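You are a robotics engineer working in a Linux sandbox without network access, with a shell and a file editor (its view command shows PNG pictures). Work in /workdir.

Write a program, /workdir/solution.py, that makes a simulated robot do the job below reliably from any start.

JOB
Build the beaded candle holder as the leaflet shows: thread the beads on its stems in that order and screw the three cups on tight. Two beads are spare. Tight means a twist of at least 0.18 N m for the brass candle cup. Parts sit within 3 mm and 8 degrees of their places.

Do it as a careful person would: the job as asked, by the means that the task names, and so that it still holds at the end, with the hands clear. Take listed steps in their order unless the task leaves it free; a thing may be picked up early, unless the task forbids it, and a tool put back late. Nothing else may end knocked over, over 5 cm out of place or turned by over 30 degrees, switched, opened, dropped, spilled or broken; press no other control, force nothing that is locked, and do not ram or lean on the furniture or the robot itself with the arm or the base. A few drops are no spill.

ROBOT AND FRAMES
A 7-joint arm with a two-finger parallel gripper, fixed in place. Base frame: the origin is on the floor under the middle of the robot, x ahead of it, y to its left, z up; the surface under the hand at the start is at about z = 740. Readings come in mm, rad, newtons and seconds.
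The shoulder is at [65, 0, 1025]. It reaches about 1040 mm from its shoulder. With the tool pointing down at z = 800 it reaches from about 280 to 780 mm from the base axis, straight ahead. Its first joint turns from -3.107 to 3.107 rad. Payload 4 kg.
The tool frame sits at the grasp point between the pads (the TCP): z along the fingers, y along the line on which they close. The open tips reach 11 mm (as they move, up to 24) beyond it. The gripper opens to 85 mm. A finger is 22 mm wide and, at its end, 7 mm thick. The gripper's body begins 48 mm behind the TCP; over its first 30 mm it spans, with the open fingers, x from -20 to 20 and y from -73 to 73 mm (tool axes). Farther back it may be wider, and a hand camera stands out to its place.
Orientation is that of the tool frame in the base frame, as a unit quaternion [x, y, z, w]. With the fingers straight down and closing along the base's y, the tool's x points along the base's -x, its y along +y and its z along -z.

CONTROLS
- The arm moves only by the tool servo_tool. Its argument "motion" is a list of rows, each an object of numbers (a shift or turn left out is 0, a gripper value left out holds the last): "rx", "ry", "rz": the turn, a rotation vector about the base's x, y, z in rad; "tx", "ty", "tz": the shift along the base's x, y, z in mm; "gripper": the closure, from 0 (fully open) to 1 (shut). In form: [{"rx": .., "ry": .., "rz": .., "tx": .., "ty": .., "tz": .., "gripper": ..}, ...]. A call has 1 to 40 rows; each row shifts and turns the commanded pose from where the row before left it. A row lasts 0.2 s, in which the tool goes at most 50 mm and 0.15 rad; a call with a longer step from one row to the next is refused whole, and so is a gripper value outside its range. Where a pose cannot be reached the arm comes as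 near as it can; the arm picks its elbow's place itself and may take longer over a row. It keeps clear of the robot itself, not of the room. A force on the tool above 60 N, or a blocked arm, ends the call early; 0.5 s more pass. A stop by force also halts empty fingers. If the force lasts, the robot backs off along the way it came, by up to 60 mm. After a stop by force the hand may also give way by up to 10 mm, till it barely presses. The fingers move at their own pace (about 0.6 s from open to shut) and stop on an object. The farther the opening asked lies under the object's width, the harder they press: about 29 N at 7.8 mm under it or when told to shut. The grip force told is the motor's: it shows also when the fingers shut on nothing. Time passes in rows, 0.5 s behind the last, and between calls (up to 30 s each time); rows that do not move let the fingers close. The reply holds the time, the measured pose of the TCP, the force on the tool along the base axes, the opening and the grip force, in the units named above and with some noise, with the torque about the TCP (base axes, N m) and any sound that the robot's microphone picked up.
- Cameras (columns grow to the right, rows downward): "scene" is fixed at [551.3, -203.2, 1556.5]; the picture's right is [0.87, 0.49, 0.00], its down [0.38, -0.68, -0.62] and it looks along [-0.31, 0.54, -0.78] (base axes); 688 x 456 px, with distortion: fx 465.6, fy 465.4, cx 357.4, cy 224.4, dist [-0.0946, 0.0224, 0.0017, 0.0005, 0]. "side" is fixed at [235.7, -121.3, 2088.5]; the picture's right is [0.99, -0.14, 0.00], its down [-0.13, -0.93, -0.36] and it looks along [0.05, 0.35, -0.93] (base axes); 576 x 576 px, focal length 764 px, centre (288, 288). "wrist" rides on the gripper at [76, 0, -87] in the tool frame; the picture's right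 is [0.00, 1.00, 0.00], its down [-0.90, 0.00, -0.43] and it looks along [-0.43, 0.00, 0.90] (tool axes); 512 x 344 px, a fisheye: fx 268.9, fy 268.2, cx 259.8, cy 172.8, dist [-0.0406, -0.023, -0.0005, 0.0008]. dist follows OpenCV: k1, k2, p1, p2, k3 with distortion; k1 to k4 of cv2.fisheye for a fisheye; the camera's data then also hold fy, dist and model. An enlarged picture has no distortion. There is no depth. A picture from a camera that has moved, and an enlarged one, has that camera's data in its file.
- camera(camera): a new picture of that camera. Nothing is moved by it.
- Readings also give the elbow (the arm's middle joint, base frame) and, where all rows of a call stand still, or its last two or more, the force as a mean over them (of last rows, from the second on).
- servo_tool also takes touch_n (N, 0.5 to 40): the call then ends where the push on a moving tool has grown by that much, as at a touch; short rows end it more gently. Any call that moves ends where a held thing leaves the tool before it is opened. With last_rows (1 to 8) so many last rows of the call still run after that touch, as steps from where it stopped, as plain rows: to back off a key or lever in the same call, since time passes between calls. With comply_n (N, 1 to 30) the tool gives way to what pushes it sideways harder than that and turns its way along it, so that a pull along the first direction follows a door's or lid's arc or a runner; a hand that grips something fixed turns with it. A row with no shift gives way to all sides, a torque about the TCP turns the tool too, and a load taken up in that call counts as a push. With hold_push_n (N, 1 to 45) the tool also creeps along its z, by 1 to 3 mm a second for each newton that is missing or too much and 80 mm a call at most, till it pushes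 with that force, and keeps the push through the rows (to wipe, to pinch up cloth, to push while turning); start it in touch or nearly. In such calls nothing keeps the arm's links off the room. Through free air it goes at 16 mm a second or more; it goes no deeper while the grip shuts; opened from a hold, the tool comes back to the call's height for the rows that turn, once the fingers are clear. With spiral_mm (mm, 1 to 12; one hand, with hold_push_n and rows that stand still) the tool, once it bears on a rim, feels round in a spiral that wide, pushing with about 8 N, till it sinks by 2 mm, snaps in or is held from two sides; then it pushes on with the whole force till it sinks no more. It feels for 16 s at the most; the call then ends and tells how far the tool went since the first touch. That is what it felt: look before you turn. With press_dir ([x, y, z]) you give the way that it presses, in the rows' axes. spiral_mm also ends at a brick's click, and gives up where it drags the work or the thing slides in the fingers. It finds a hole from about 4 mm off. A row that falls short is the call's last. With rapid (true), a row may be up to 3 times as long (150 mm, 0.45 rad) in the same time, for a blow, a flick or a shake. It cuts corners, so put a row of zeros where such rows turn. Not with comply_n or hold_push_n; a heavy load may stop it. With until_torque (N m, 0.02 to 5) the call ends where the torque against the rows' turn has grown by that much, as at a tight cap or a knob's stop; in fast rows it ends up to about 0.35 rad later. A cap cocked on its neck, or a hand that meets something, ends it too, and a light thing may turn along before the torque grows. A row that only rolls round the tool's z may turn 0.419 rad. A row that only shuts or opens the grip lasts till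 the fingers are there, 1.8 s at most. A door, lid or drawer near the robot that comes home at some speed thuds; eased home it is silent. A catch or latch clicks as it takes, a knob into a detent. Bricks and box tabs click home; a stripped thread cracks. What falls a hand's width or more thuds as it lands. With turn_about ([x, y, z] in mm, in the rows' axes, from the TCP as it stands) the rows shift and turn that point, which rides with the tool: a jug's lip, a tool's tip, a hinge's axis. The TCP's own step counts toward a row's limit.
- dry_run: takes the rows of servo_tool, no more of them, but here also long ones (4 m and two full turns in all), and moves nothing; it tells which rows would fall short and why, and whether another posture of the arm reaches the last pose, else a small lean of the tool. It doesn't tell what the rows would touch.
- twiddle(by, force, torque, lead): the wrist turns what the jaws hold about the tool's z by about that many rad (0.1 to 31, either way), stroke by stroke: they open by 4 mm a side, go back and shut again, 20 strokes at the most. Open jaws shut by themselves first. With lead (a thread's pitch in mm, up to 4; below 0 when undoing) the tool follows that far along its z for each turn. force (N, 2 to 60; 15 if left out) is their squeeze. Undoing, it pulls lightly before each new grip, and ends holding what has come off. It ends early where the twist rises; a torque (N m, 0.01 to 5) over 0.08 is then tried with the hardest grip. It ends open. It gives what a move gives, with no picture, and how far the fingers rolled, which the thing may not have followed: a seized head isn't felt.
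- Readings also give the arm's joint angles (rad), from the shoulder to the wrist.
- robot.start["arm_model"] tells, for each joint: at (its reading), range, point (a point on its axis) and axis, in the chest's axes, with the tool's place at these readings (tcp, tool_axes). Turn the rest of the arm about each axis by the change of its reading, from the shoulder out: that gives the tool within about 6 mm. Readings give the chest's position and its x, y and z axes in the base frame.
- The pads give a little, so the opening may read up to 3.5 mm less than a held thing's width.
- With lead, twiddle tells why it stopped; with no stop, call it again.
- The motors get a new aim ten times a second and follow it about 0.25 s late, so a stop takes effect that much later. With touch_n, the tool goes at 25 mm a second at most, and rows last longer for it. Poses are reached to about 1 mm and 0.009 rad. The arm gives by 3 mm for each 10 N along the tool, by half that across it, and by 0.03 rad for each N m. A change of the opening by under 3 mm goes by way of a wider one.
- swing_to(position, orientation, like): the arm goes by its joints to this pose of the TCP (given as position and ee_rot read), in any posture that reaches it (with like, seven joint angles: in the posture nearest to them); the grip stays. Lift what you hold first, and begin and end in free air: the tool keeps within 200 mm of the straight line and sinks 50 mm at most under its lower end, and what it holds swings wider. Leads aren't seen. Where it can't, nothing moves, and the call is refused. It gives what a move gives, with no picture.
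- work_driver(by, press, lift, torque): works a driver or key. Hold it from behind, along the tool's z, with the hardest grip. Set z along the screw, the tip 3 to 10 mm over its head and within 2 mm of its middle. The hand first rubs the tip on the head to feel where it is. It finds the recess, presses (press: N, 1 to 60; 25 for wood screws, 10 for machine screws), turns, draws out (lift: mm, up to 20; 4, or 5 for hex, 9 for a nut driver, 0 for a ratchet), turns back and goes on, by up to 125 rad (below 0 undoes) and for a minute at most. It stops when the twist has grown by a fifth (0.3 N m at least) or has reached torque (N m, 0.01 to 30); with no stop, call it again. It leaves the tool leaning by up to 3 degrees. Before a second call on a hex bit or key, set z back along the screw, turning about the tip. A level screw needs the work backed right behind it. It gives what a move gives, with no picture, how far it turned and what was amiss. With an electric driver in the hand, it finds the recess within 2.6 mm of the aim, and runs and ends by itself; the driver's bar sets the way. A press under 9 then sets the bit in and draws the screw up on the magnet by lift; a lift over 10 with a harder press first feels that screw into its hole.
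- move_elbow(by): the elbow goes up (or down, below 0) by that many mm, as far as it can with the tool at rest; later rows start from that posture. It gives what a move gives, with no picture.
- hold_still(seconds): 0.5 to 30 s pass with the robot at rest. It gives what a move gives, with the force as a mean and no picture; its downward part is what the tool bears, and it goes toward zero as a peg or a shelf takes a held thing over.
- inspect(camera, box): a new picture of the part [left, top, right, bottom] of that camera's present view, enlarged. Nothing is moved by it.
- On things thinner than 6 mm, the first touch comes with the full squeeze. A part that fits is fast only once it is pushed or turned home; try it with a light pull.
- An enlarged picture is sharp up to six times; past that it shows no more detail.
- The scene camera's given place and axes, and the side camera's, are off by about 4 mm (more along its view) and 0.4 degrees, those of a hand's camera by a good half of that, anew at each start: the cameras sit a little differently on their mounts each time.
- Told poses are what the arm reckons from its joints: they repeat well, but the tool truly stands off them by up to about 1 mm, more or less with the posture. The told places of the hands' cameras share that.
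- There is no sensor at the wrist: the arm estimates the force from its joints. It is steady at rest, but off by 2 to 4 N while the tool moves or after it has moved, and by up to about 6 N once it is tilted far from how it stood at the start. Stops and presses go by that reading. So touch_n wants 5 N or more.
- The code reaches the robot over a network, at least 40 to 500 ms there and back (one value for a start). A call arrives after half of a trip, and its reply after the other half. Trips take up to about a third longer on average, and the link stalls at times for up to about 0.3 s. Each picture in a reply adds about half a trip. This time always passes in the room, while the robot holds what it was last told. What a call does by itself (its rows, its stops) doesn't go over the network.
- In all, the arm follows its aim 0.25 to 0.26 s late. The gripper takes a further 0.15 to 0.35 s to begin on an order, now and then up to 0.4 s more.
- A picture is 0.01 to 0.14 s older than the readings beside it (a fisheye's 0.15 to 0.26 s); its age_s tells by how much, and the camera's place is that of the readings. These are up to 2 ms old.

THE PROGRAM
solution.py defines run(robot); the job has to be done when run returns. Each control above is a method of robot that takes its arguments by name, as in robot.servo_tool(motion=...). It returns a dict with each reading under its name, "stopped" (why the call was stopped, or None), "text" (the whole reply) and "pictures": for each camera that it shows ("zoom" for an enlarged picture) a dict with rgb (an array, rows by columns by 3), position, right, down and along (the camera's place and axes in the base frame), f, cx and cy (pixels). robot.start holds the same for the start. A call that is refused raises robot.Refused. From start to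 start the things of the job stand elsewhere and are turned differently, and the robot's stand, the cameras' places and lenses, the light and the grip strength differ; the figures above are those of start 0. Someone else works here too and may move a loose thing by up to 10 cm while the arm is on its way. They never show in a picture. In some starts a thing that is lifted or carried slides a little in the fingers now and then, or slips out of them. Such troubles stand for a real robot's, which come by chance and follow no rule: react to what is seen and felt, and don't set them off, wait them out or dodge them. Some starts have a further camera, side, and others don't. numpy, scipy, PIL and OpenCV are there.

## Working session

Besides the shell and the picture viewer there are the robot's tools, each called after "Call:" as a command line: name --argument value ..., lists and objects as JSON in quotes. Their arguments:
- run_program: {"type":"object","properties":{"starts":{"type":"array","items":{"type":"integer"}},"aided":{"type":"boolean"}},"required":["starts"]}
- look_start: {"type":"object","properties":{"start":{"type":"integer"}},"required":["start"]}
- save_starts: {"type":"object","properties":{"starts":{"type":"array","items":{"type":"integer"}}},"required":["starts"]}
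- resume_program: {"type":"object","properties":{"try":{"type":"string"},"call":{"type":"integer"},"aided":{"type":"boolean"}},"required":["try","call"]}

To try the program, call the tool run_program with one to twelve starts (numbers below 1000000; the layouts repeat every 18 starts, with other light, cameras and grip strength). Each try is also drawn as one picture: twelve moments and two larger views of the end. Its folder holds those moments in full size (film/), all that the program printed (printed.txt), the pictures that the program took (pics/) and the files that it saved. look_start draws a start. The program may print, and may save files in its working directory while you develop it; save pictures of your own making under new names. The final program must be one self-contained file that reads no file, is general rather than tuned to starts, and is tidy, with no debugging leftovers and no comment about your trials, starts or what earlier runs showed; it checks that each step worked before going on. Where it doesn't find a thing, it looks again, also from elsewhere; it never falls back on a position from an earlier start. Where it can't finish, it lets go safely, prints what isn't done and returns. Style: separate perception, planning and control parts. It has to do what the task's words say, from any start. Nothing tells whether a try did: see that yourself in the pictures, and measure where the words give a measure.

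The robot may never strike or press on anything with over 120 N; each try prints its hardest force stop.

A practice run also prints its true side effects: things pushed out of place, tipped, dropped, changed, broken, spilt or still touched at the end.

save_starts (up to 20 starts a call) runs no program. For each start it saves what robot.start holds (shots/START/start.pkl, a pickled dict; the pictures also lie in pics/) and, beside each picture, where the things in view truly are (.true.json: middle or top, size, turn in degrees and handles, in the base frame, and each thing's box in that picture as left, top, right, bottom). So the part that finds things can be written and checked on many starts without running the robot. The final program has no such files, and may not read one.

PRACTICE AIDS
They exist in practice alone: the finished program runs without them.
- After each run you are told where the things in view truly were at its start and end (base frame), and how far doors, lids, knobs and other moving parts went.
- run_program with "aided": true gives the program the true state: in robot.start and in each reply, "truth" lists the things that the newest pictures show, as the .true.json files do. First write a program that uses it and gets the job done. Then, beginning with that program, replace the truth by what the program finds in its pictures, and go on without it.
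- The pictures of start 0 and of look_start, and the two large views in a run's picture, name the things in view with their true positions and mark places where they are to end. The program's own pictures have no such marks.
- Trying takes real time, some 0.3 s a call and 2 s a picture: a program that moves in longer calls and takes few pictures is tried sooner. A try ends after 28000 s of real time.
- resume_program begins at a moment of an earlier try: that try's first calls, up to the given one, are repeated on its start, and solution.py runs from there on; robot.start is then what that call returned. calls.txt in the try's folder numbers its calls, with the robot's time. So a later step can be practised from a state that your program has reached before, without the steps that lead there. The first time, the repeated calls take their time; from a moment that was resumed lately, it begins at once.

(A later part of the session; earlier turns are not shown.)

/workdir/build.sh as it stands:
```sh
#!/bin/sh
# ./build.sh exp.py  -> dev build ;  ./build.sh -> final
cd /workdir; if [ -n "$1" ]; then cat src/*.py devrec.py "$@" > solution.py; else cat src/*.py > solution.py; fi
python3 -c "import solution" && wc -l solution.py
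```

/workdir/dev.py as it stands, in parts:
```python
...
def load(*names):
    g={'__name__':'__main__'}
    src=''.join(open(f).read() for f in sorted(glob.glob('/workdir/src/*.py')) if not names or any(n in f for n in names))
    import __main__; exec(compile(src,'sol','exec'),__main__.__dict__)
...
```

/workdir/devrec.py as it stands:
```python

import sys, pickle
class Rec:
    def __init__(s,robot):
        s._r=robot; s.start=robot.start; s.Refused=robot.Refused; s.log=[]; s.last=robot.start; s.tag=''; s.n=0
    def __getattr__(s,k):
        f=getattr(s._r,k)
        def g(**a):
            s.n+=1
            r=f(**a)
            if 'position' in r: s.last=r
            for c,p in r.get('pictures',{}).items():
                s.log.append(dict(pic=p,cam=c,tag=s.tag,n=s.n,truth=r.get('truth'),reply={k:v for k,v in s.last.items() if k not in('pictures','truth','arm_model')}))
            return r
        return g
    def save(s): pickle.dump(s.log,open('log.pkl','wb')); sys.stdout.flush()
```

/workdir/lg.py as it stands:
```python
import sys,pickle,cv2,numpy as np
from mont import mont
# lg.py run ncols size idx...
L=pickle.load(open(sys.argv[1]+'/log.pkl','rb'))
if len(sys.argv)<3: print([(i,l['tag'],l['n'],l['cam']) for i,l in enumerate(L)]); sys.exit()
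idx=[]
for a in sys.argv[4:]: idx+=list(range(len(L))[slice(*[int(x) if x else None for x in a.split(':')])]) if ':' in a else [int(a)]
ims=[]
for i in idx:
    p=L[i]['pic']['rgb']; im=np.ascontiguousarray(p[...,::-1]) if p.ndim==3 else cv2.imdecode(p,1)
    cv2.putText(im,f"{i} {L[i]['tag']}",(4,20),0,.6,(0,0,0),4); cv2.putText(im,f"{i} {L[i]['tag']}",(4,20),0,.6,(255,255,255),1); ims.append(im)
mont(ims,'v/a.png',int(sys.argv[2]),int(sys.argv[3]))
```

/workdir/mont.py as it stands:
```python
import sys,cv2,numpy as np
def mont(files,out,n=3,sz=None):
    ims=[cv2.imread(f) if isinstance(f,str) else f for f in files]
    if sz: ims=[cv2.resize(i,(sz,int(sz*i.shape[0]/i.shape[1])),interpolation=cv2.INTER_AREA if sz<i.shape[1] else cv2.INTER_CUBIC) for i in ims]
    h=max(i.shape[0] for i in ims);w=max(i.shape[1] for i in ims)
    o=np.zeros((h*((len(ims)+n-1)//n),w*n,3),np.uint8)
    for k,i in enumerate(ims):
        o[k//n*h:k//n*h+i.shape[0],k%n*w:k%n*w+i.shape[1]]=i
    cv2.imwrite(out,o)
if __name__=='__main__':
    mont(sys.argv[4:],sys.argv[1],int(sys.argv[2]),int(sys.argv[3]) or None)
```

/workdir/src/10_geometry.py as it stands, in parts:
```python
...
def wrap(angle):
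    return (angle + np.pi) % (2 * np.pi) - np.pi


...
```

View /workdir/v/a.png

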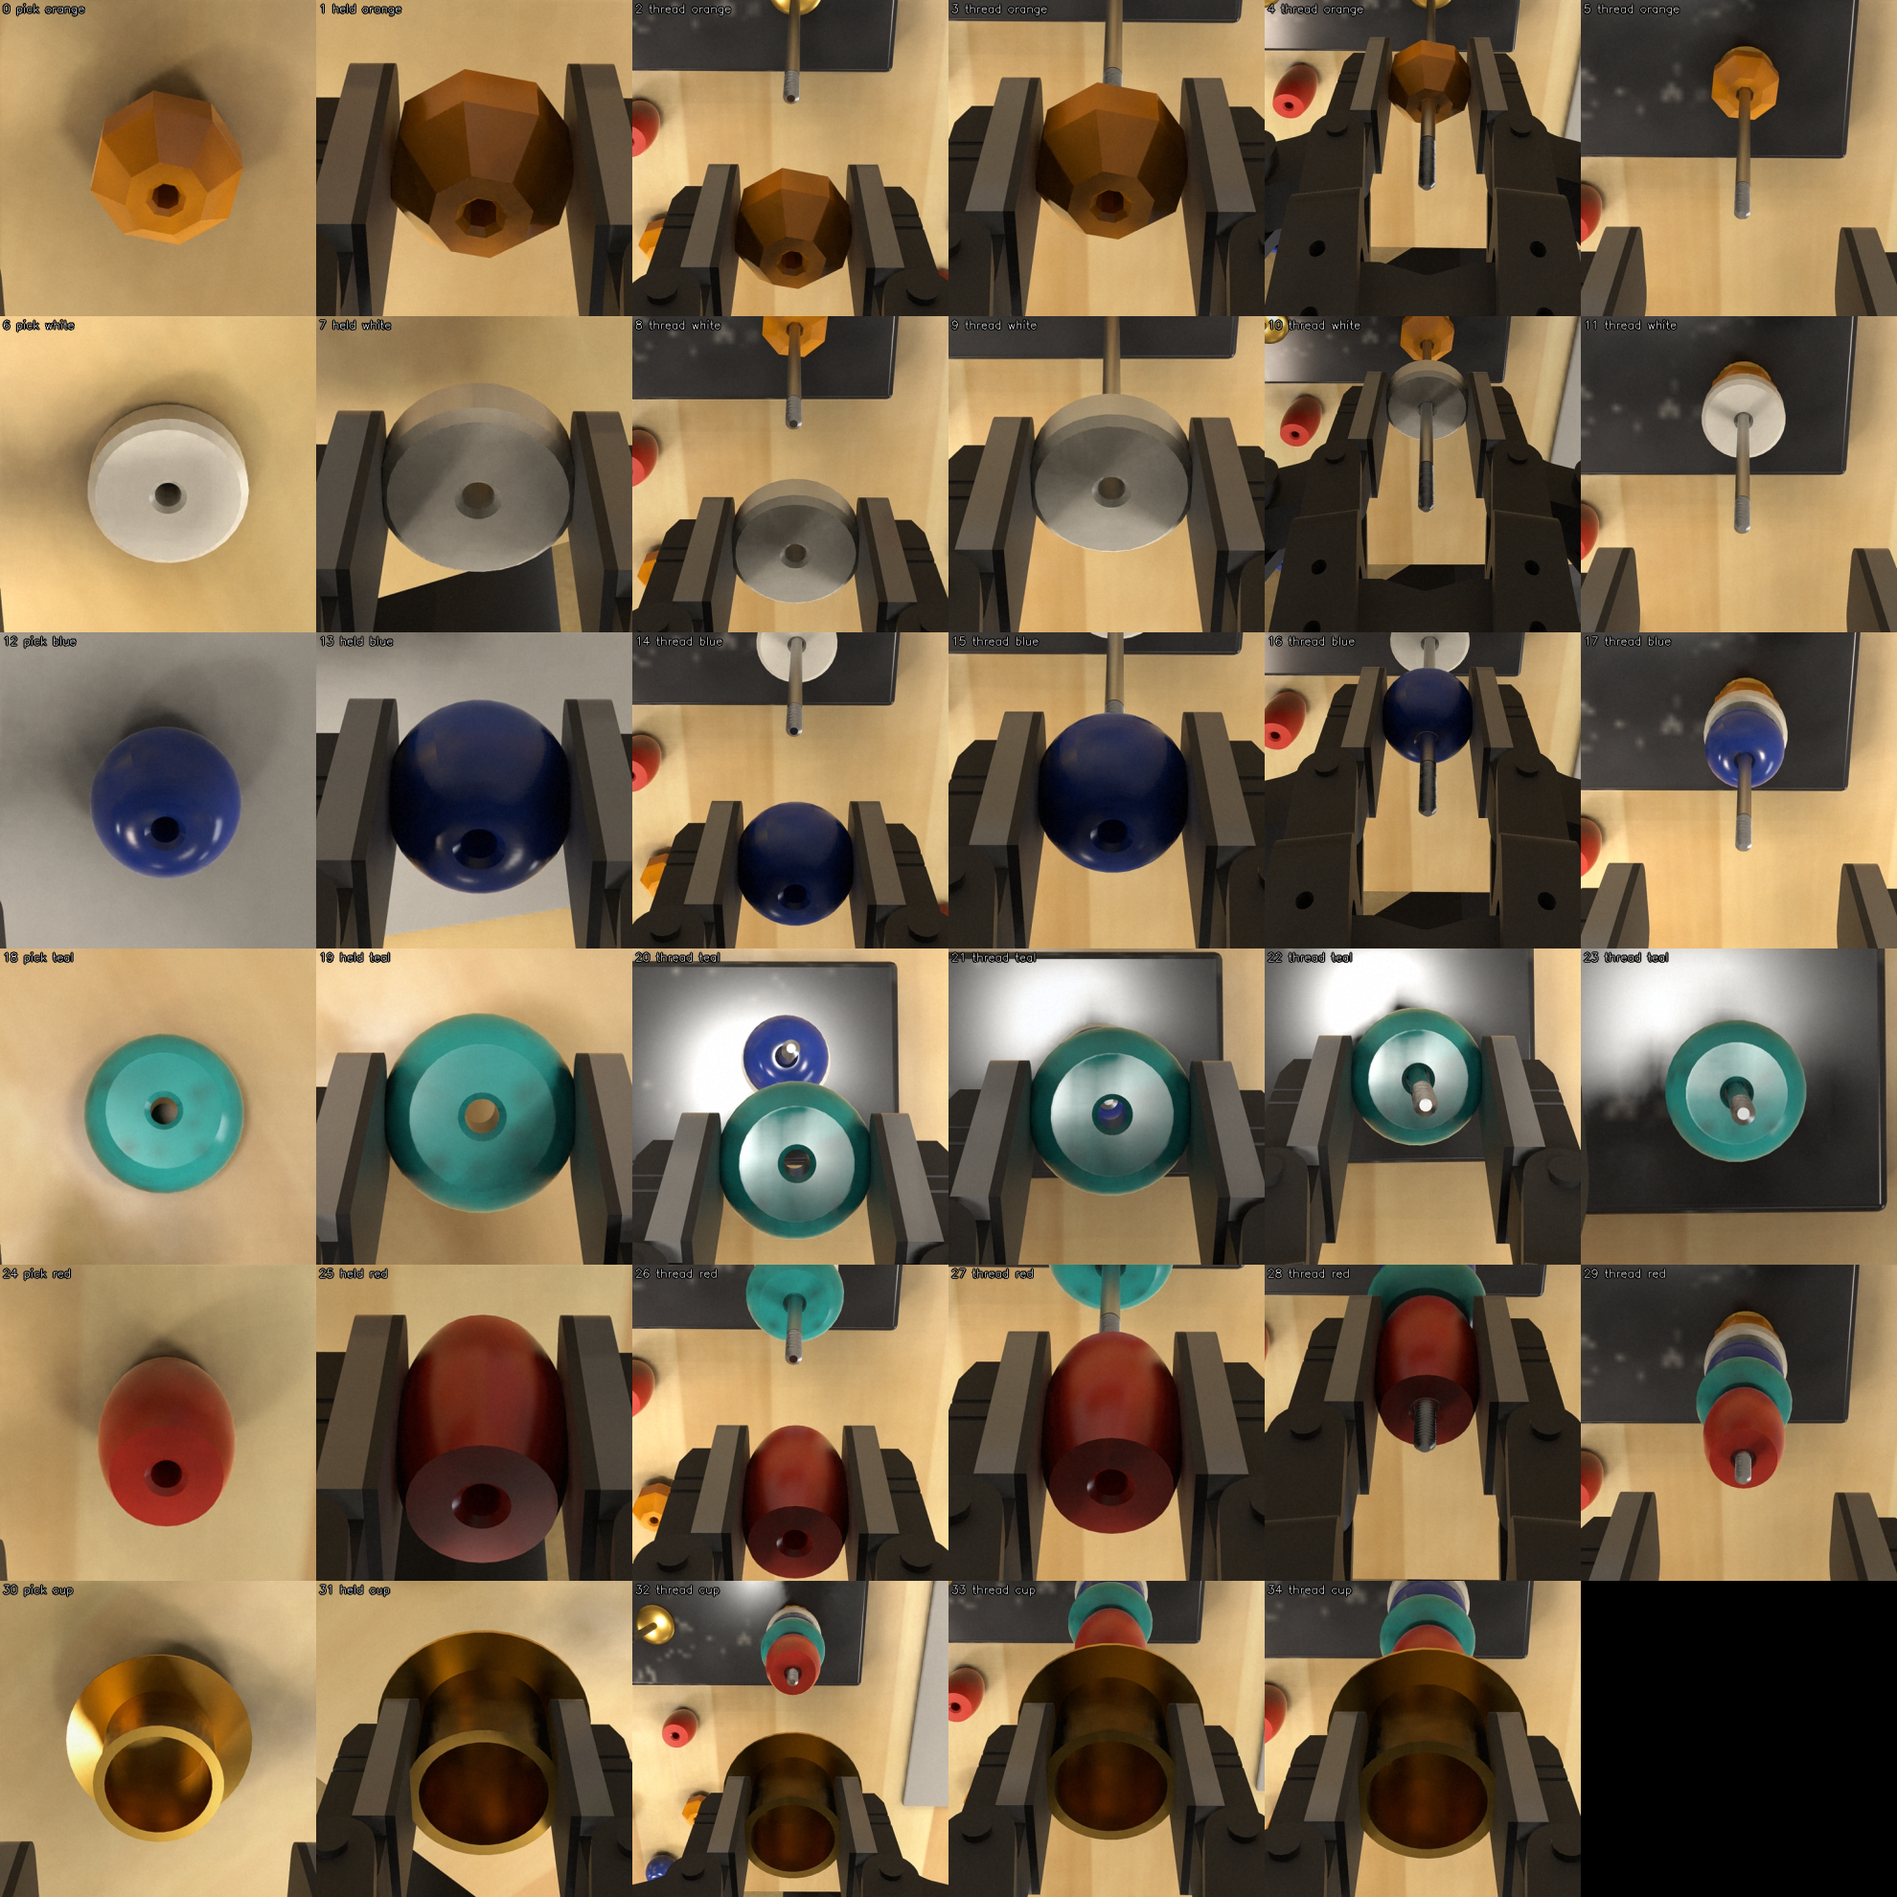

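```bash
cd /workdir && cat > exp2.py <<'E'
def run(robot):
    robot=Rec(robot); print(list(robot.start))
    def st(r): print({k:r.get(k) for k in ('time','position','wrist_force','moment','opening','stopped','heard')}, 'q7',r['joint angles'][6], [k for k in r]); print('   ',r['text'].split('time')[0][:500], '|', r['text'][-400:])
    def z(): robot.inspect(camera='wrist',box=[170,130,350,310]); robot.inspect(camera='scene',box=[380,110,470,200])
    z()
    for i in range(3):
        r=robot.twiddle(by=12.5,force=15,torque=0.25,lead=0.7); st(r); z()
    robot.save()
E
./build.sh exp2.py
```

```text
657 solution.py
```

Call:
resume_program --try "010_start0" --call 98

```text
start 0: the program ran to its end; ended at 289 s after 11 calls; force stops 0; side effects: none; picture: runs/011_start0/film.png
truly, at the start (base frame, mm): orange bicone bead middle [281.0, 344.0, 751.0], turned 22.0 degrees; white disc bead middle [232.0, 678.0, 750.0], turned 116.0 degrees; blue round bead middle [125.0, 379.0, 751.0], turned 150.0 degrees; teal wheel bead middle [-65.0, 660.0, 748.0], turned -27.0 degrees; red barrel bead middle [287.0, 253.0, 754.0], turned -98.0 degrees; black drum bead middle [54.0, 724.0, 755.0], turned 71.0 degrees; white disc bead middle [623.0, 233.0, 745.0], turned 174.0 degrees; red barrel bead middle [138.0, 439.0, 754.0], turned 135.0 degrees; teal wheel bead middle [576.0, 138.0, 748.0], turned 131.0 degrees; orange bicone bead middle [198.0, 396.0, 751.0], turned 176.0 degrees; blue round bead middle [179.0, 700.0, 756.0], turned -155.0 degrees; orange bicone bead middle [468.0, 473.0, 751.0], turned -136.0 degrees; white disc bead middle [386.0, 144.0, 745.0], turned -176.0 degrees; blue round bead middle [448.0, 254.0, 756.0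], turned -29.0 degrees; teal wheel bead middle [470.0, 105.0, 748.0], turned -137.0 degrees; red barrel bead middle [246.0, 453.0, 754.0], turned -145.0 degrees
truly, at the end (base frame, mm): orange bicone bead middle [357.0, 449.0, 781.0], turned 16.0 degrees; white disc bead middle [232.0, 678.0, 750.0], turned 116.0 degrees; blue round bead middle [125.0, 379.0, 751.0], turned 150.0 degrees; teal wheel bead middle [-65.0, 660.0, 748.0], turned -27.0 degrees; red barrel bead middle [358.0, 449.0, 856.0], turned -102.0 degrees; black drum bead middle [54.0, 724.0, 755.0], turned 71.0 degrees; white disc bead middle [623.0, 233.0, 745.0], turned 174.0 degrees; red barrel bead middle [138.0, 439.0, 754.0], turned 135.0 degrees; teal wheel bead middle [358.0, 449.0, 834.0], turned 162.0 degrees; orange bicone bead middle [198.0, 396.0, 751.0], turned 176.0 degrees; blue round bead middle [179.0, 700.0, 756.0], turned -155.0 degrees; orange bicone bead middle [468.0, 473.0, 751.0], turned -136.0 degrees; white disc bead middle [357.0, 448.0, 798.0], turned -152.0 degrees; blue round bead middle [357.0, 449.0, 814.0], turned -11.0 degrees; teal wheel bead middle [470.0, 105.0, 748.0], turned -137.0 degrees; red barrel bead middle [246.0, 453.0, 754.0], turned -145.0 degrees
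on', 'chest axes', 'stopped in row 9', 'pictures', 'arm_model']
{'time': 205.2, 'position': [357.4, 448.6, 914.0], 'wrist_force': [0.7, 0.5, -0.3], 'moment': [-0.14, -0.09, -0.03], 'opening': 41.6, 'stopped': None, 'heard': None} q7 -2.936 ['stopped', 'text', 'time', 'position', 'ee_rot', 'wrist_force', 'mean force', 'moment', 'opening', 'grasp_force', 'joint angles', 'elbow', 'chest position', 'chest axes', 'fingers rolled', 'strokes', 'pictures']
     | 48.6, 914.0]
ee_rot: [-0.41, 0.912, -0.004, 0.0]
wrist_force: [0.7, 0.5, -0.3]
mean force: [0.63, 0.25, -0.72]
moment: [-0.14, -0.09, -0.03]
opening: 41.6
grasp_force: 0.1
joint angles: [1.36, 0.717, 0.681, 1.381, -0.452, 1.204, -2.936]
elbow: [125.1, 272.0, 1338.9]
chest position: [-0.2, 0.0, 1024.8]
chest axes: [[1.0, 0.0, 0.0], [0.0, 1.0, 0.0], [0.0, 0.0, 1.0]]
fingers rolled: 12.497
strokes: 5
{'time': 265.4, 'position': [357.7, 448.9, 913.1], 'wrist_force': [0.3, 1.7, 0.0], 'moment': [-0.51, -0.22, 0.13], 'opening': 41.6, 'stopped': None, 'heard': None} q7 -2.909 ['stopped', 'text', 'time', 'position', 'ee_rot', 'wrist_force', 'mean force', 'moment', 'opening', 'grasp_force', 'joint angles', 'elbow', 'chest position', 'chest axes', 'fingers rolled', 'strokes', 'pictures']
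     | 48.9, 913.1]
ee_rot: [-0.439, 0.898, -0.001, -0.005]
wrist_force: [0.3, 1.7, 0.0]
mean force: [0.36, 1.6, -0.11]
moment: [-0.51, -0.22, 0.13]
opening: 41.6
grasp_force: 0.1
joint angles: [1.304, 0.703, 0.586, 1.372, -0.4, 1.194, -2.909]
elbow: [139.0, 263.9, 1343.0]
chest position: [-0.2, 0.0, 1024.8]
chest axes: [[1.0, 0.0, 0.0], [0.0, 1.0, 0.0], [0.0, 0.0, 1.0]]
fingers rolled: 12.497
strokes: 5
{'time': 289.2, 'position': [357.5, 449.2, 913.0], 'wrist_force': [0.3, 0.8, -0.7], 'moment': [-0.12, -0.17, 0.04], 'opening': 41.6, 'stopped': 'the twist at the wrist rose to the torque asked for', 'heard': None} q7 0.169 ['stopped', 'text', 'time', 'position', 'ee_rot', 'wrist_force', 'mean force', 'moment', 'opening', 'grasp_force', 'joint angles', 'elbow', 'chest position', 'chest axes', 'fingers rolled', 'strokes', 'pictures']
     | e: [0.3, 0.8, -0.7]
mean force: [0.44, 1.26, -0.56]
moment: [-0.12, -0.17, 0.04]
opening: 41.6
grasp_force: 0.1
joint angles: [0.812, 0.686, -0.309, 1.344, 0.209, 1.154, 0.169]
elbow: [247.0, 188.0, 1350.9]
chest position: [-0.2, 0.0, 1024.8]
chest axes: [[1.0, 0.0, 0.0], [0.0, 1.0, 0.0], [0.0, 0.0, 1.0]]
fingers rolled: 0.471
strokes: 2
stopped: the twist at the wrist rose to the torque asked for
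```

```bash
cd /workdir && tail -12 runs/011_start0/calls.txt; cat > exp2.py <<'E'
def run(robot):
    robot=Rec(robot)
    def st(r): print({k:r.get(k) for k in ('time','position','fingers rolled','strokes','stopped','heard')}, 'q7',r['joint angles'][6])
    def z(): robot.inspect(camera='wrist',box=[170,130,350,310]); robot.inspect(camera='scene',box=[365,130,465,250])
    z()
    for t in (.25,.25,.3,.35,.45,.6):
        robot.tag=str(t); r=robot.twiddle(by=1,force=15,torque=t,lead=0.7); print(t,end=' '); st(r); z()
    robot.save()
E
./build.sh exp2.py
```

```text
98 156.0 s servo_tool
99 156.0 s inspect
100 156.1 s inspect
101 205.2 s twiddle
102 205.3 s inspect
103 205.3 s inspect
104 265.4 s twiddle
105 265.5 s inspect
106 265.6 s inspect
107 289.2 s twiddle
108 289.3 s inspect
109 289.3 s inspect
657 solution.py
```

Call:
resume_program --try "011_start0" --call 107

```text
start 0: the program ran to its end; ended at 354 s after 20 calls; force stops 0; side effects: none; picture: runs/012_start0/film.png
truly, at the start (base frame, mm): orange bicone bead middle [281.0, 344.0, 751.0], turned 22.0 degrees; white disc bead middle [232.0, 678.0, 750.0], turned 116.0 degrees; blue round bead middle [125.0, 379.0, 751.0], turned 150.0 degrees; teal wheel bead middle [-65.0, 660.0, 748.0], turned -27.0 degrees; red barrel bead middle [287.0, 253.0, 754.0], turned -98.0 degrees; black drum bead middle [54.0, 724.0, 755.0], turned 71.0 degrees; white disc bead middle [623.0, 233.0, 745.0], turned 174.0 degrees; red barrel bead middle [138.0, 439.0, 754.0], turned 135.0 degrees; teal wheel bead middle [576.0, 138.0, 748.0], turned 131.0 degrees; orange bicone bead middle [198.0, 396.0, 751.0], turned 176.0 degrees; blue round bead middle [179.0, 700.0, 756.0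], turned -155.0 degrees; orange bicone bead middle [468.0, 473.0, 751.0], turned -136.0 degrees; white disc bead middle [386.0, 144.0, 745.0], turned -176.0 degrees; blue round bead middle [448.0, 254.0, 756.0], turned -29.0 degrees; teal wheel bead middle [470.0, 105.0, 748.0], turned -137.0 degrees; red barrel bead middle [246.0, 453.0, 754.0], turned -145.0 degrees
truly, at the end (base frame, mm): orange bicone bead middle [357.0, 449.0, 781.0], turned 16.0 degrees; white disc bead middle [232.0, 678.0, 750.0], turned 116.0 degrees; blue round bead middle [125.0, 379.0, 751.0], turned 150.0 degrees; teal wheel bead middle [-65.0, 660.0, 748.0], turned -27.0 degrees; red barrel bead middle [358.0, 449.0, 856.0], turned -102.0 degrees; black drum bead middle [54.0, 724.0, 755.0], turned 71.0 degrees; white disc bead middle [623.0, 233.0, 745.0], turned 174.0 degrees; red barrel bead middle [138.0, 439.0, 754.0], turned 135.0 degrees; teal wheel bead middle [358.0, 449.0, 834.0], turned 162.0 degrees; orange bicone bead middle [198.0, 396.0, 751.0], turned 176.0 degrees; blue round bead middle [179.0, 700.0, 756.0], turned -155.0 degrees; orange bicone bead middle [468.0, 473.0, 751.0], turned -136.0 degrees; white disc bead middle [357.0, 448.0, 798.0], turned -152.0 degrees; blue round bead middle [357.0, 449.0, 814.0], turned -11.0 degrees; teal wheel bead middle [470.0, 105.0, 748.0], turned -137.0 degrees; red barrel bead middle [246.0, 453.0, 754.0], turned -145.0 degrees
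0.25 {'time': 300.9, 'position': [357.7, 448.9, 912.9], 'fingers rolled': 0.017, 'strokes': 2, 'stopped': 'the twist at the wrist rose to the torque asked for', 'heard': None} q7 0.082
0.25 {'time': 312.6, 'position': [357.6, 448.8, 913.0], 'fingers rolled': 0.035, 'strokes': 2, 'stopped': 'the twist at the wrist rose to the torque asked for', 'heard': None} q7 0.009
0.3 {'time': 324.4, 'position': [357.7, 448.9, 912.9], 'fingers rolled': 0.035, 'strokes': 2, 'stopped': 'the twist at the wrist rose to the torque asked for', 'heard': None} q7 -0.075
0.35 {'time': 332.1, 'position': [358.2, 448.7, 912.9], 'fingers rolled': 0.995, 'strokes': 1, 'stopped': None, 'heard': None} q7 -0.949
0.45 {'time': 346.9, 'position': [357.5, 448.6, 912.8], 'fingers rolled': 0.995, 'strokes': 2, 'stopped': None, 'heard': None} q7 -1.813
0.6 {'time': 354.1, 'position': [358.2, 448.6, 912.8], 'fingers rolled': 0.995, 'strokes': 1, 'stopped': None, 'heard': None} q7 -2.683
```

```bash
cd /workdir && python3 lg.py runs/012_start0 6 330 0:; ls runs/012_start0 runs/012_start0/film
```

```text
runs/012_start0:
calls.txt
film
film.png
log.pkl
pics
printed.txt
solution.py

runs/012_start0/film:
00_154s.png
01_205s.png
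02_205s.png
03_265s.png
04_289s.png
05_289s.png
06_313s.png
07_313s.png
08_332s.png
09_354s.png
10_354s.png
11_354s.png
```

View /workdir/v/a.png

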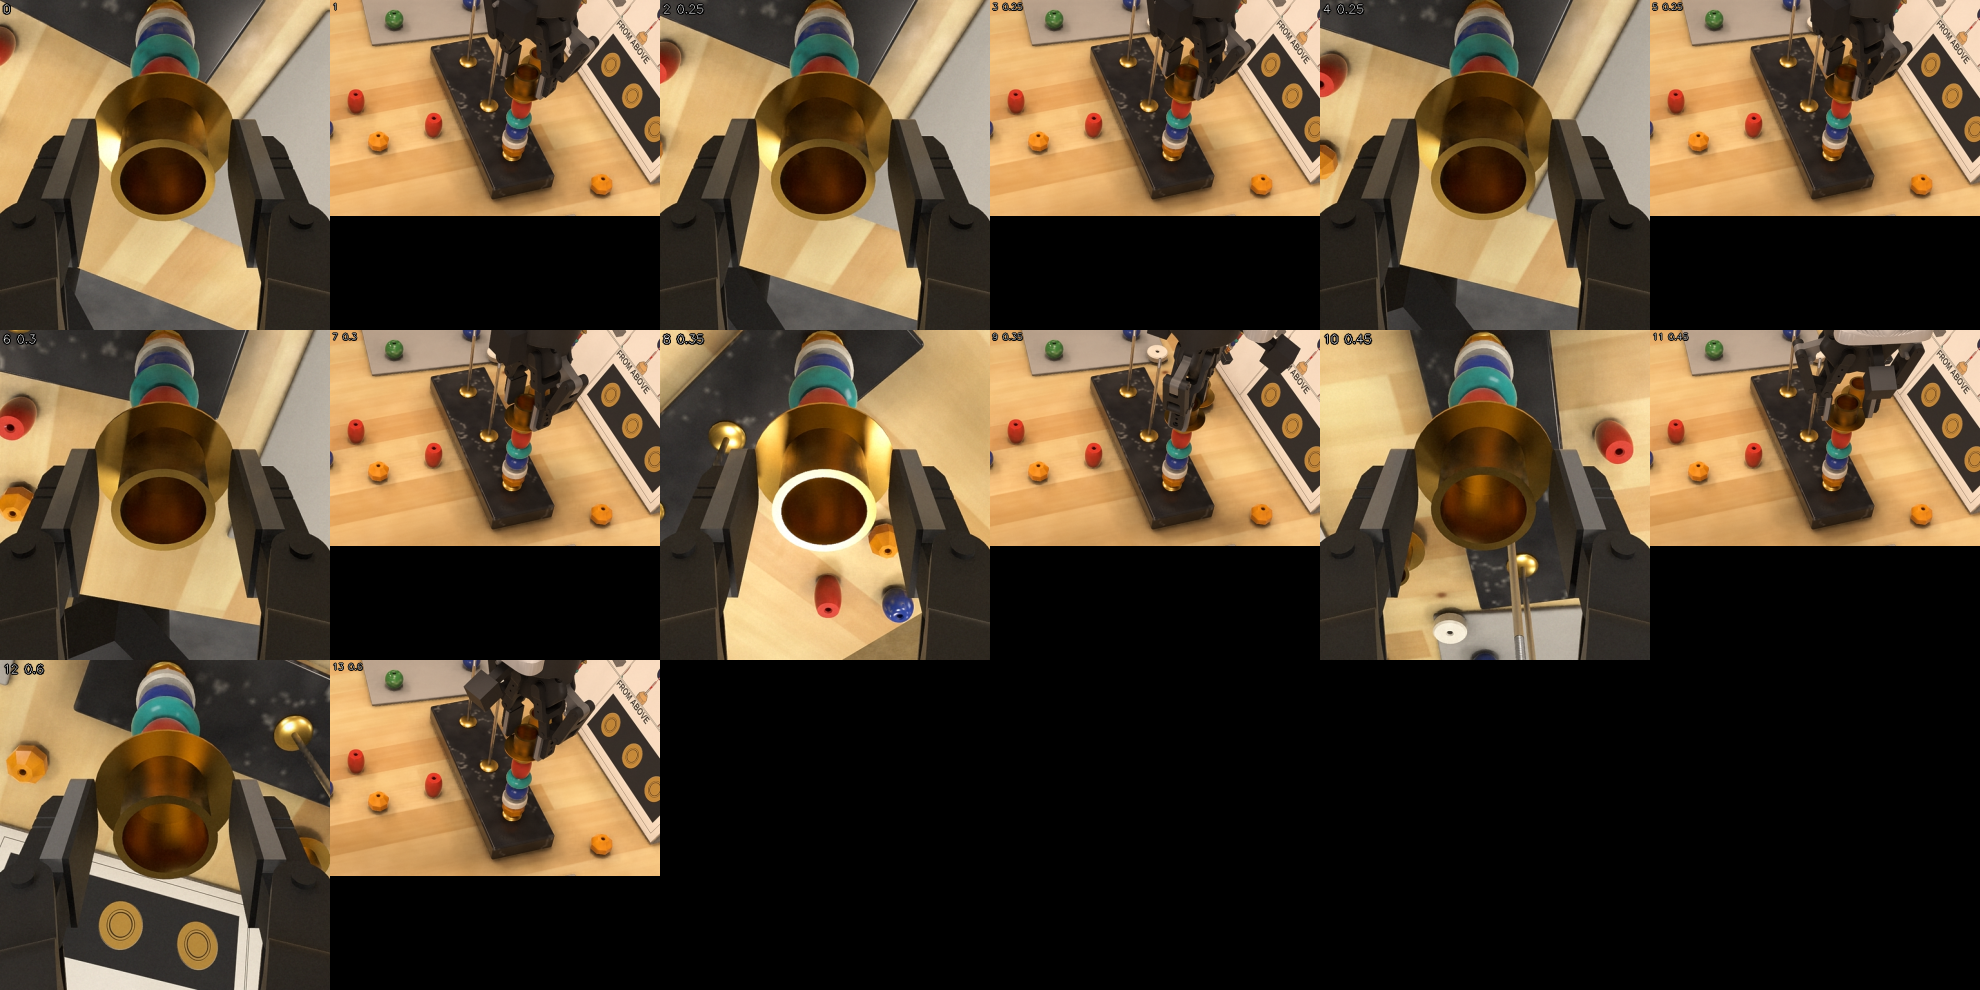

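```bash
cd /workdir && cat > exp2.py <<'E'
def run(robot):
    robot=Rec(robot)
    def st(r): print({k:r.get(k) for k in ('time','position','fingers rolled','strokes','stopped','heard')}, 'q7',r['joint angles'][6])
    def z(): robot.inspect(camera='scene',box=[365,130,465,250])
    z()
    for f,t in ((15,.25),(40,.25),(40,.35),(40,.45),(40,.6)):
        robot.tag=str(t); r=robot.twiddle(by=1,force=f,torque=t,lead=0.7); print(f,t,end=' '); st(r); z()
    r=robot.servo_tool(motion=[{'gripper':1}])
    m=lambda:np.mean([robot.hold_still(seconds=.5)['moment'][2] for _ in range(6)]).round(3)
    print('m',m())
    for i in range(6):
        r=robot.servo_tool(motion=[{'rz':-.02}]); print(i,r['joint angles'][6],m(),r.get('heard'))
    r=robot.servo_tool(motion=[{'gripper':.5}]); z()
    robot.save()
E
./build.sh exp2.py; tail -3 runs/012_start0/calls.txt
```

```text
663 solution.py
125 354.1 s twiddle
126 354.1 s inspect
127 354.2 s inspect
```

Call:
resume_program --try "012_start0" --call 125

```text
start 0: the program ran to its end; ended at 500 s after 62 calls; force stops 0; side effects: none; picture: runs/013_start0/film.png
truly, at the start (base frame, mm): orange bicone bead middle [281.0, 344.0, 751.0], turned 22.0 degrees; white disc bead middle [232.0, 678.0, 750.0], turned 116.0 degrees; blue round bead middle [125.0, 379.0, 751.0], turned 150.0 degrees; teal wheel bead middle [-65.0, 660.0, 748.0], turned -27.0 degrees; red barrel bead middle [287.0, 253.0, 754.0], turned -98.0 degrees; black drum bead middle [54.0, 724.0, 755.0], turned 71.0 degrees; white disc bead middle [623.0, 233.0, 745.0], turned 174.0 degrees; red barrel bead middle [138.0, 439.0, 754.0], turned 135.0 degrees; teal wheel bead middle [576.0, 138.0, 748.0], turned 131.0 degrees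; orange bicone bead middle [198.0, 396.0, 751.0], turned 176.0 degrees; blue round bead middle [179.0, 700.0, 756.0], turned -155.0 degrees; orange bicone bead middle [468.0, 473.0, 751.0], turned -136.0 degrees; white disc bead middle [386.0, 144.0, 745.0], turned -176.0 degrees; blue round bead middle [448.0, 254.0, 756.0], turned -29.0 degrees; teal wheel bead middle [470.0, 105.0, 748.0], turned -137.0 degrees; red barrel bead middle [246.0, 453.0, 754.0], turned -145.0 degrees
truly, at the end (base frame, mm): orange bicone bead middle [358.0, 449.0, 781.0], turned 16.0 degrees; white disc bead middle [232.0, 678.0, 750.0], turned 116.0 degrees; blue round bead middle [125.0, 379.0, 751.0], turned 150.0 degrees; teal wheel bead middle [-65.0, 660.0, 748.0], turned -27.0 degrees; red barrel bead middle [358.0, 449.0, 856.0], turned -103.0 degrees; black drum bead middle [54.0, 724.0, 755.0], turned 71.0 degrees; white disc bead middle [623.0, 233.0, 745.0], turned 174.0 degrees; red barrel bead middle [138.0, 439.0, 754.0], turned 135.0 degrees; teal wheel bead middle [358.0, 449.0, 834.0], turned 161.0 degrees; orange bicone bead middle [198.0, 396.0, 751.0], turned 176.0 degrees; blue round bead middle [179.0, 700.0, 756.0], turned -155.0 degrees; orange bicone bead middle [468.0, 473.0, 751.0], turned -136.0 degrees; white disc bead middle [357.0, 448.0, 798.0], turned -152.0 degrees; blue round bead middle [357.0, 449.0, 814.0], turned -11.0 degrees; teal wheel bead middle [470.0, 105.0, 748.0], turned -137.0 degrees; red barrel bead middle [246.0, 453.0, 754.0], turned -145.0 degrees
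15 0.25 {'time': 373.5, 'position': [357.3, 448.8, 913.4], 'fingers rolled': 0.384, 'strokes': 2, 'stopped': 'the twist at the wrist rose to the torque asked for', 'heard': None} q7 -2.436
40 0.25 {'time': 396.2, 'position': [357.3, 448.8, 913.9], 'fingers rolled': 0.995, 'strokes': 3, 'stopped': None, 'heard': None} q7 -2.405
40 0.35 {'time': 418.9, 'position': [357.4, 448.6, 914.5], 'fingers rolled': 0.995, 'strokes': 3, 'stopped': None, 'heard': None} q7 -2.426
40 0.45 {'time': 433.7, 'position': [357.3, 448.2, 914.7], 'fingers rolled': 0.995, 'strokes': 2, 'stopped': None, 'heard': None} q7 -2.368
40 0.6 {'time': 448.6, 'position': [357.3, 447.9, 914.9], 'fingers rolled': 0.995, 'strokes': 2, 'stopped': None, 'heard': None} q7 -2.265
m -0.095
0 -2.276 -0.055 None
1 -2.295 0.107 None
2 -2.313 0.002 None
3 -2.33 -0.09 None
4 -2.353 -0.07 None
5 -2.365 -0.123 None
```

```bash
cd /workdir && cat > exp2.py <<'E'
def run(robot):
    robot=Rec(robot)
    def st(r): print({k:r.get(k) for k in ('position','fingers rolled','strokes','stopped','heard')}, 'q7',r['joint angles'][6])
    def z():
        r=robot.inspect(camera='wrist',box=[220,180,300,260]); print('   ',[t for t in r['truth'] if 'cup' in str(t)] or [str(t)[:40] for t in r['truth']][:3],len(r['truth']))
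    z()
    for f,t in ((15,.25),(40,.25),(40,.3),(15,.3),(15,.35),(40,.35),(40,.25),(15,.25)):
        robot.tag=str(t); r=robot.twiddle(by=.6,force=f,torque=t,lead=0.7); print(f,t,end=' '); st(r); z()
    robot.save()
E
./build.sh exp2.py
```

```text
658 solution.py
```

Call:
resume_program --try "011_start0" --call 107 --aided true

```text
start 0: the program ran to its end; ended at 386 s after 17 calls; force stops 0; side effects: none; picture: runs/014_start0/film.png
truly, at the start (base frame, mm): orange bicone bead middle [281.0, 344.0, 751.0], turned 22.0 degrees; white disc bead middle [232.0, 678.0, 750.0], turned 116.0 degrees; blue round bead middle [125.0, 379.0, 751.0], turned 150.0 degrees; teal wheel bead middle [-65.0, 660.0, 748.0], turned -27.0 degrees; red barrel bead middle [287.0, 253.0, 754.0], turned -98.0 degrees; black drum bead middle [54.0, 724.0, 755.0], turned 71.0 degrees; white disc bead middle [623.0, 233.0, 745.0], turned 174.0 degrees; red barrel bead middle [138.0, 439.0, 754.0], turned 135.0 degrees; teal wheel bead middle [576.0, 138.0, 748.0], turned 131.0 degrees; orange bicone bead middle [198.0, 396.0, 751.0], turned 176.0 degrees; blue round bead middle [179.0, 700.0, 756.0], turned -155.0 degrees; orange bicone bead middle [468.0, 473.0, 751.0], turned -136.0 degrees; white disc bead middle [386.0, 144.0, 745.0], turned -176.0 degrees; blue round bead middle [448.0, 254.0, 756.0], turned -29.0 degrees; teal wheel bead middle [470.0, 105.0, 748.0], turned -137.0 degrees; red barrel bead middle [246.0, 453.0, 754.0], turned -145.0 degrees
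truly, at the end (base frame, mm): orange bicone bead middle [357.0, 449.0, 781.0], turned 16.0 degrees; white disc bead middle [232.0, 678.0, 750.0], turned 116.0 degrees; blue round bead middle [125.0, 379.0, 751.0], turned 150.0 degrees; teal wheel bead middle [-65.0, 660.0, 748.0], turned -27.0 degrees; red barrel bead middle [358.0, 449.0, 856.0], turned -102.0 degrees; black drum bead middle [54.0, 724.0, 755.0], turned 71.0 degrees; white disc bead middle [623.0, 233.0, 745.0], turned 174.0 degrees; red barrel bead middle [138.0, 439.0, 754.0], turned 135.0 degrees; teal wheel bead middle [357.0, 449.0, 834.0], turned 162.0 degrees; orange bicone bead middle [198.0, 396.0, 751.0], turned 176.0 degrees; blue round bead middle [179.0, 700.0, 756.0], turned -155.0 degrees; orange bicone bead middle [468.0, 473.0, 751.0], turned -136.0 degrees; white disc bead middle [357.0, 448.0, 798.0], turned -152.0 degrees; blue round bead middle [357.0, 449.0, 814.0], turned -11.0 degrees; teal wheel bead middle [470.0, 105.0, 748.0], turned -137.0 degrees; red barrel bead middle [246.0, 453.0, 754.0], turned -145.0 degrees
ame': 'blue round bead', 'centre': [1"] 16
15 0.25 {'position': [357.7, 449.1, 913.0], 'fingers rolled': 0.017, 'strokes': 2, 'stopped': 'the twist at the wrist rose to the torque asked for', 'heard': None} q7 0.047
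    ["{'name': 'orange bicone bead', 'centre':", "{'name': 'white disc bead', 'centre': [2", "{'name': 'blue round bead', 'centre': [1"] 16
40 0.25 {'position': [357.8, 449.1, 913.0], 'fingers rolled': 0.017, 'strokes': 2, 'stopped': 'the twist at the wrist rose to the torque asked for', 'heard': None} q7 0.033
    ["{'name': 'orange bicone bead', 'centre':", "{'name': 'white disc bead', 'centre': [2", "{'name': 'blue round bead', 'centre': [1"] 16
40 0.3 {'position': [357.7, 448.8, 913.0], 'fingers rolled': 0.593, 'strokes': 2, 'stopped': None, 'heard': None} q7 -0.503
    ["{'name': 'orange bicone bead', 'centre':", "{'name': 'white disc bead', 'centre': [2", "{'name': 'blue round bead', 'centre': [1"] 16
15 0.3 {'position': [358.2, 449.1, 913.1], 'fingers rolled': 0.017, 'strokes': 2, 'stopped': 'the twist at the wrist rose to the torque asked for', 'heard': None} q7 -0.564
    ["{'name': 'orange bicone bead', 'centre':", "{'name': 'white disc bead', 'centre': [2", "{'name': 'blue round bead', 'centre': [1"] 16
15 0.35 {'position': [358.3, 449.0, 913.2], 'fingers rolled': 0.017, 'strokes': 2, 'stopped': 'the twist at the wrist rose to the torque asked for', 'heard': None} q7 -0.613
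    ["{'name': 'orange bicone bead', 'centre':", "{'name': 'white disc bead', 'centre': [2", "{'name': 'blue round bead', 'centre': [1"] 16
40 0.35 {'position': [358.1, 449.0, 913.3], 'fingers rolled': 0.017, 'strokes': 2, 'stopped': 'the twist at the wrist rose to the torque asked for', 'heard': None} q7 -0.613
    ["{'name': 'orange bicone bead', 'centre':", "{'name': 'white disc bead', 'centre': [2", "{'name': 'blue round bead', 'centre': [1"] 16
40 0.25 {'position': [357.8, 448.8, 913.4], 'fingers rolled': 0.0, 'strokes': 2, 'stopped': 'the twist at the wrist rose to the torque asked for', 'heard': None} q7 -0.611
    ["{'name': 'orange bicone bead', 'centre':", "{'name': 'white disc bead', 'centre': [2", "{'name': 'blue round bead', 'centre': [1"] 16
15 0.25 {'position': [357.8, 448.7, 913.2], 'fingers rolled': 0.017, 'strokes': 2, 'stopped': 'the twist at the wrist rose to the torque asked for', 'heard': None} q7 -0.628
    ["{'name': 'orange bicone bead', 'centre':", "{'name': 'white disc bead', 'centre': [2", "{'name': 'blue round bead', 'centre': [1"] 16
```

```bash
cd /workdir && cat > exp2.py <<'E'
def run(robot):
    robot=Rec(robot); np.set_printoptions(precision=3,suppress=True)
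    def m(n=12,s=.5):
        R=[robot.hold_still(seconds=s) for _ in range(n)]; x=np.array([r['moment'][2] for r in R]); return f"{x.mean():.3f} sd {x.std():.3f} q7 {R[-1]['joint angles'][6]} yaw {Rotation.from_quat([r['ee_rot'] for r in R]).mean().as_euler('xyz')[2]:.4f} op {R[-1]['opening']}"
    print('free',m(12,2)); print('free',m())
    robot.servo_tool(motion=[{'gripper':1}]); print('shut',m())
    for d in (-.02,-.02,-.04,-.1,-.3):
        r=robot.servo_tool(motion=[{'rz':d/4}]*4); print(d,r['moment'][2],m(),r.get('heard'))
    robot.servo_tool(motion=[{'gripper':.5}]); print('open',m())
    for d in (-.1,.1):
        r=robot.servo_tool(motion=[{'rz':d/4}]*4); print(d,r['moment'][2],m(),r.get('heard'))
    robot.servo_tool(motion=[{'gripper':1}]); print('shut',m())
    for d in (.02,.02,.04,.1,.3,.3):
        r=robot.servo_tool(motion=[{'rz':d/4}]*4); print(d,r['moment'][2],m(),r.get('heard'))
    robot.servo_tool(motion=[{'gripper':.5}]); print('open',m())
E
./build.sh exp2.py
```

```text
664 solution.py
```

Call:
resume_program --try "011_start0" --call 107

```text
start 0: the program ran to its end; ended at 570 s after 245 calls; force stops 0; side effects: none; picture: runs/015_start0/film.png
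truly, at the start (base frame, mm): orange bicone bead middle [281.0, 344.0, 751.0], turned 22.0 degrees; white disc bead middle [232.0, 678.0, 750.0], turned 116.0 degrees; blue round bead middle [125.0, 379.0, 751.0], turned 150.0 degrees; teal wheel bead middle [-65.0, 660.0, 748.0], turned -27.0 degrees; red barrel bead middle [287.0, 253.0, 754.0], turned -98.0 degrees; black drum bead middle [54.0, 724.0, 755.0], turned 71.0 degrees; white disc bead middle [623.0, 233.0, 745.0], turned 174.0 degrees; red barrel bead middle [138.0, 439.0, 754.0], turned 135.0 degrees; teal wheel bead middle [576.0, 138.0, 748.0], turned 131.0 degrees; orange bicone bead middle [198.0, 396.0, 751.0], turned 176.0 degrees; blue round bead middle [179.0, 700.0, 756.0], turned -155.0 degrees; orange bicone bead middle [468.0, 473.0, 751.0], turned -136.0 degrees; white disc bead middle [386.0, 144.0, 745.0], turned -176.0 degrees; blue round bead middle [448.0, 254.0, 756.0], turned -29.0 degrees; teal wheel bead middle [470.0, 105.0, 748.0], turned -137.0 degrees; red barrel bead middle [246.0, 453.0, 754.0], turned -145.0 degrees
truly, at the end (base frame, mm): orange bicone bead middle [357.0, 449.0, 781.0], turned 16.0 degrees; white disc bead middle [232.0, 678.0, 750.0], turned 116.0 degrees; blue round bead middle [125.0, 379.0, 751.0], turned 150.0 degrees; teal wheel bead middle [-65.0, 660.0, 748.0], turned -27.0 degrees; red barrel bead middle [358.0, 449.0, 856.0], turned -103.0 degrees; black drum bead middle [54.0, 724.0, 755.0], turned 71.0 degrees; white disc bead middle [623.0, 233.0, 745.0], turned 174.0 degrees; red barrel bead middle [138.0, 439.0, 754.0], turned 135.0 degrees; teal wheel bead middle [357.0, 449.0, 834.0], turned 162.0 degrees; orange bicone bead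 middle [198.0, 396.0, 751.0], turned 176.0 degrees; blue round bead middle [179.0, 700.0, 756.0], turned -155.0 degrees; orange bicone bead middle [468.0, 473.0, 751.0], turned -136.0 degrees; white disc bead middle [357.0, 448.0, 798.0], turned -152.0 degrees; blue round bead middle [357.0, 449.0, 814.0], turned -11.0 degrees; teal wheel bead middle [470.0, 105.0, 748.0], turned -137.0 degrees; red barrel bead middle [246.0, 453.0, 754.0], turned -145.0 degrees
free 0.062 sd 0.051 q7 0.169 yaw 1.3098 op 41.6
free 0.023 sd 0.032 q7 0.169 yaw 1.3098 op 41.6
shut 0.097 sd 0.098 q7 0.169 yaw 1.3098 op 26.9
-0.02 0.34 0.171 sd 0.138 q7 0.15 yaw 1.2915 op 27.3 None
-0.02 0.24 0.187 sd 0.114 q7 0.134 yaw 1.2700 op 27.3 None
-0.04 0.28 0.106 sd 0.162 q7 0.103 yaw 1.2355 op 27.3 None
-0.1 0.26 0.096 sd 0.104 q7 0.017 yaw 1.1349 op 27.3 None
-0.3 0.31 0.113 sd 0.120 q7 -0.243 yaw 0.8318 op 27.6 None
open -0.021 sd 0.068 q7 -0.239 yaw 0.8343 op 42.7
-0.1 0.13 0.163 sd 0.049 q7 -0.323 yaw 0.7347 op 42.7 None
0.1 -0.12 -0.056 sd 0.047 q7 -0.241 yaw 0.8298 op 42.7 None
shut 0.101 sd 0.116 q7 -0.241 yaw 0.8316 op 27.6
0.02 -0.07 -0.010 sd 0.114 q7 -0.225 yaw 0.8556 op 27.6 None
0.02 -0.05 0.065 sd 0.123 q7 -0.206 yaw 0.8736 op 27.6 None
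0.04 0.22 0.164 sd 0.155 q7 -0.169 yaw 0.9157 op 27.3 None
0.1 -0.24 -0.003 sd 0.104 q7 -0.086 yaw 1.0109 op 27.3 None
0.3 -0.21 -0.018 sd 0.104 q7 0.175 yaw 1.3144 op 28.0 None
0.3 -0.3 -0.040 sd 0.102 q7 0.431 yaw 1.6142 op 27.6 None
open -0.070 sd 0.049 q7 0.431 yaw 1.6147 op 42.7
```

```bash
cd /workdir && python3 - <<'E'
import json,glob
for i in range(18):
    o=[]
    for c in ('scene','side','wrist'):
        t=json.load(open(f'shots/{i}/pics/000_{c}.true.json'))
        t=t if isinstance(t,list) else t.get('things',t)
        o.append((c,len(t),[x['centre'] for x in t if 'cup' in x['name']]))
    print(i,o)
print(t[:1])
E
cat runs/015_start0/pics/*.true.json 2>/dev/null | head -3; ls runs/014_start0/pics | head
```

```text
0 [('scene', 16, []), ('side', 16, []), ('wrist', 16, [])]
1 [('scene', 16, []), ('side', 16, []), ('wrist', 16, [])]
2 [('scene', 16, []), ('side', 16, []), ('wrist', 16, [])]
3 [('scene', 16, []), ('side', 16, []), ('wrist', 16, [])]
4 [('scene', 16, []), ('side', 16, []), ('wrist', 16, [])]
5 [('scene', 16, []), ('side', 16, []), ('wrist', 16, [])]
6 [('scene', 16, []), ('side', 16, []), ('wrist', 16, [])]
7 [('scene', 16, []), ('side', 16, []), ('wrist', 16, [])]
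8 [('scene', 16, []), ('side', 16, []), ('wrist', 16, [])]
9 [('scene', 16, []), ('side', 16, []), ('wrist', 16, [])]
10 [('scene', 16, []), ('side', 16, []), ('wrist', 16, [])]
11 [('scene', 16, []), ('side', 16, []), ('wrist', 16, [])]
12 [('scene', 16, []), ('side', 16, []), ('wrist', 16, [])]
13 [('scene', 16, []), ('side', 16, []), ('wrist', 16, [])]
14 [('scene', 16, []), ('side', 16, []), ('wrist', 16, [])]
15 [('scene', 16, []), ('side', 16, []), ('wrist', 16, [])]
16 [('scene', 16, []), ('side', 16, []), ('wrist', 16, [])]
17 [('scene', 16, []), ('side', 16, []), ('wrist', 16, [])]
[{'name': 'orange bicone bead', 'centre': [491.0, 113.0, 756.0], 'size': [27.0, 27.0, 23.0], 'yaw': 99.0, 'tilt': 0, 'foot_top_z': [745.0, 768.0], 'box': [132, 203, 146, 217]}]
138_zoom.json
138_zoom.png
140_zoom.json
140_zoom.png
143_zoom.json
143_zoom.png
145_zoom.json
145_zoom.png
148_zoom.json
148_zoom.png
```

```bash
cd /workdir && cat > exp2.py <<'E'
def run(robot):
    sys.stdout=open('log.txt','w');robot=Rec(robot); np.set_printoptions(precision=3,suppress=True)
    def yaw(r): return Rotation.from_quat(r['ee_rot']).as_euler('xyz')[2]
    def cup():
        r=robot.hold_still(seconds=.5); return [(t['centre'],t['yaw']) for t in r['truth'] if 'cup' in t['name']]
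    for c in ('scene','side','wrist'): r=robot.camera(camera=c); print(c,len(r['truth']),cup())
    def roll(d,T,n=15):
        y=yaw(robot.last); r=robot.servo_tool(motion=[{'rz':d/n}]*n,until_torque=T); print('  roll',d,'T',T,'went %.3f'%wrap(yaw(r)-y),'M',r['moment'][2],(r['stopped'] or '')[:30],r.get('heard'),r['opening'],r['grasp_force'],cup())
    for T in (.03,.06,.1,.2):
        roll(-.3,T); roll(.3,T)
    print('lip')
    for T in (.15,.2,.25,.3,.35,.4,.5):
        robot.servo_tool(motion=[{'rz':.1}]);robot.servo_tool(motion=[{'rz':-.05}]); robot.servo_tool(motion=[{'gripper':1}]); roll(-.3,T); robot.servo_tool(motion=[{'gripper':.5}])
    print('dish')
    robot.servo_tool(motion=[{'gripper':.3}]); robot.servo_tool(motion=[{'tz':-4}]*3)
    for T in (.2,.25,.3,.35,.4):
        robot.servo_tool(motion=[{'rz':.1}]);robot.servo_tool(motion=[{'rz':-.05}]); robot.servo_tool(motion=[{'gripper':1}]); roll(-.3,T); robot.servo_tool(motion=[{'gripper':.3}])
    print('undo')
    for T in (.1,.15,.2,.25,.3,.35,.4):
        robot.servo_tool(motion=[{'rz':-.1}]);robot.servo_tool(motion=[{'rz':.05}]); robot.servo_tool(motion=[{'gripper':1}]); roll(.3,T); robot.servo_tool(motion=[{'gripper':.3}])
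    robot.save()
E
./build.sh exp2.py
```

```text
670 solution.py
```

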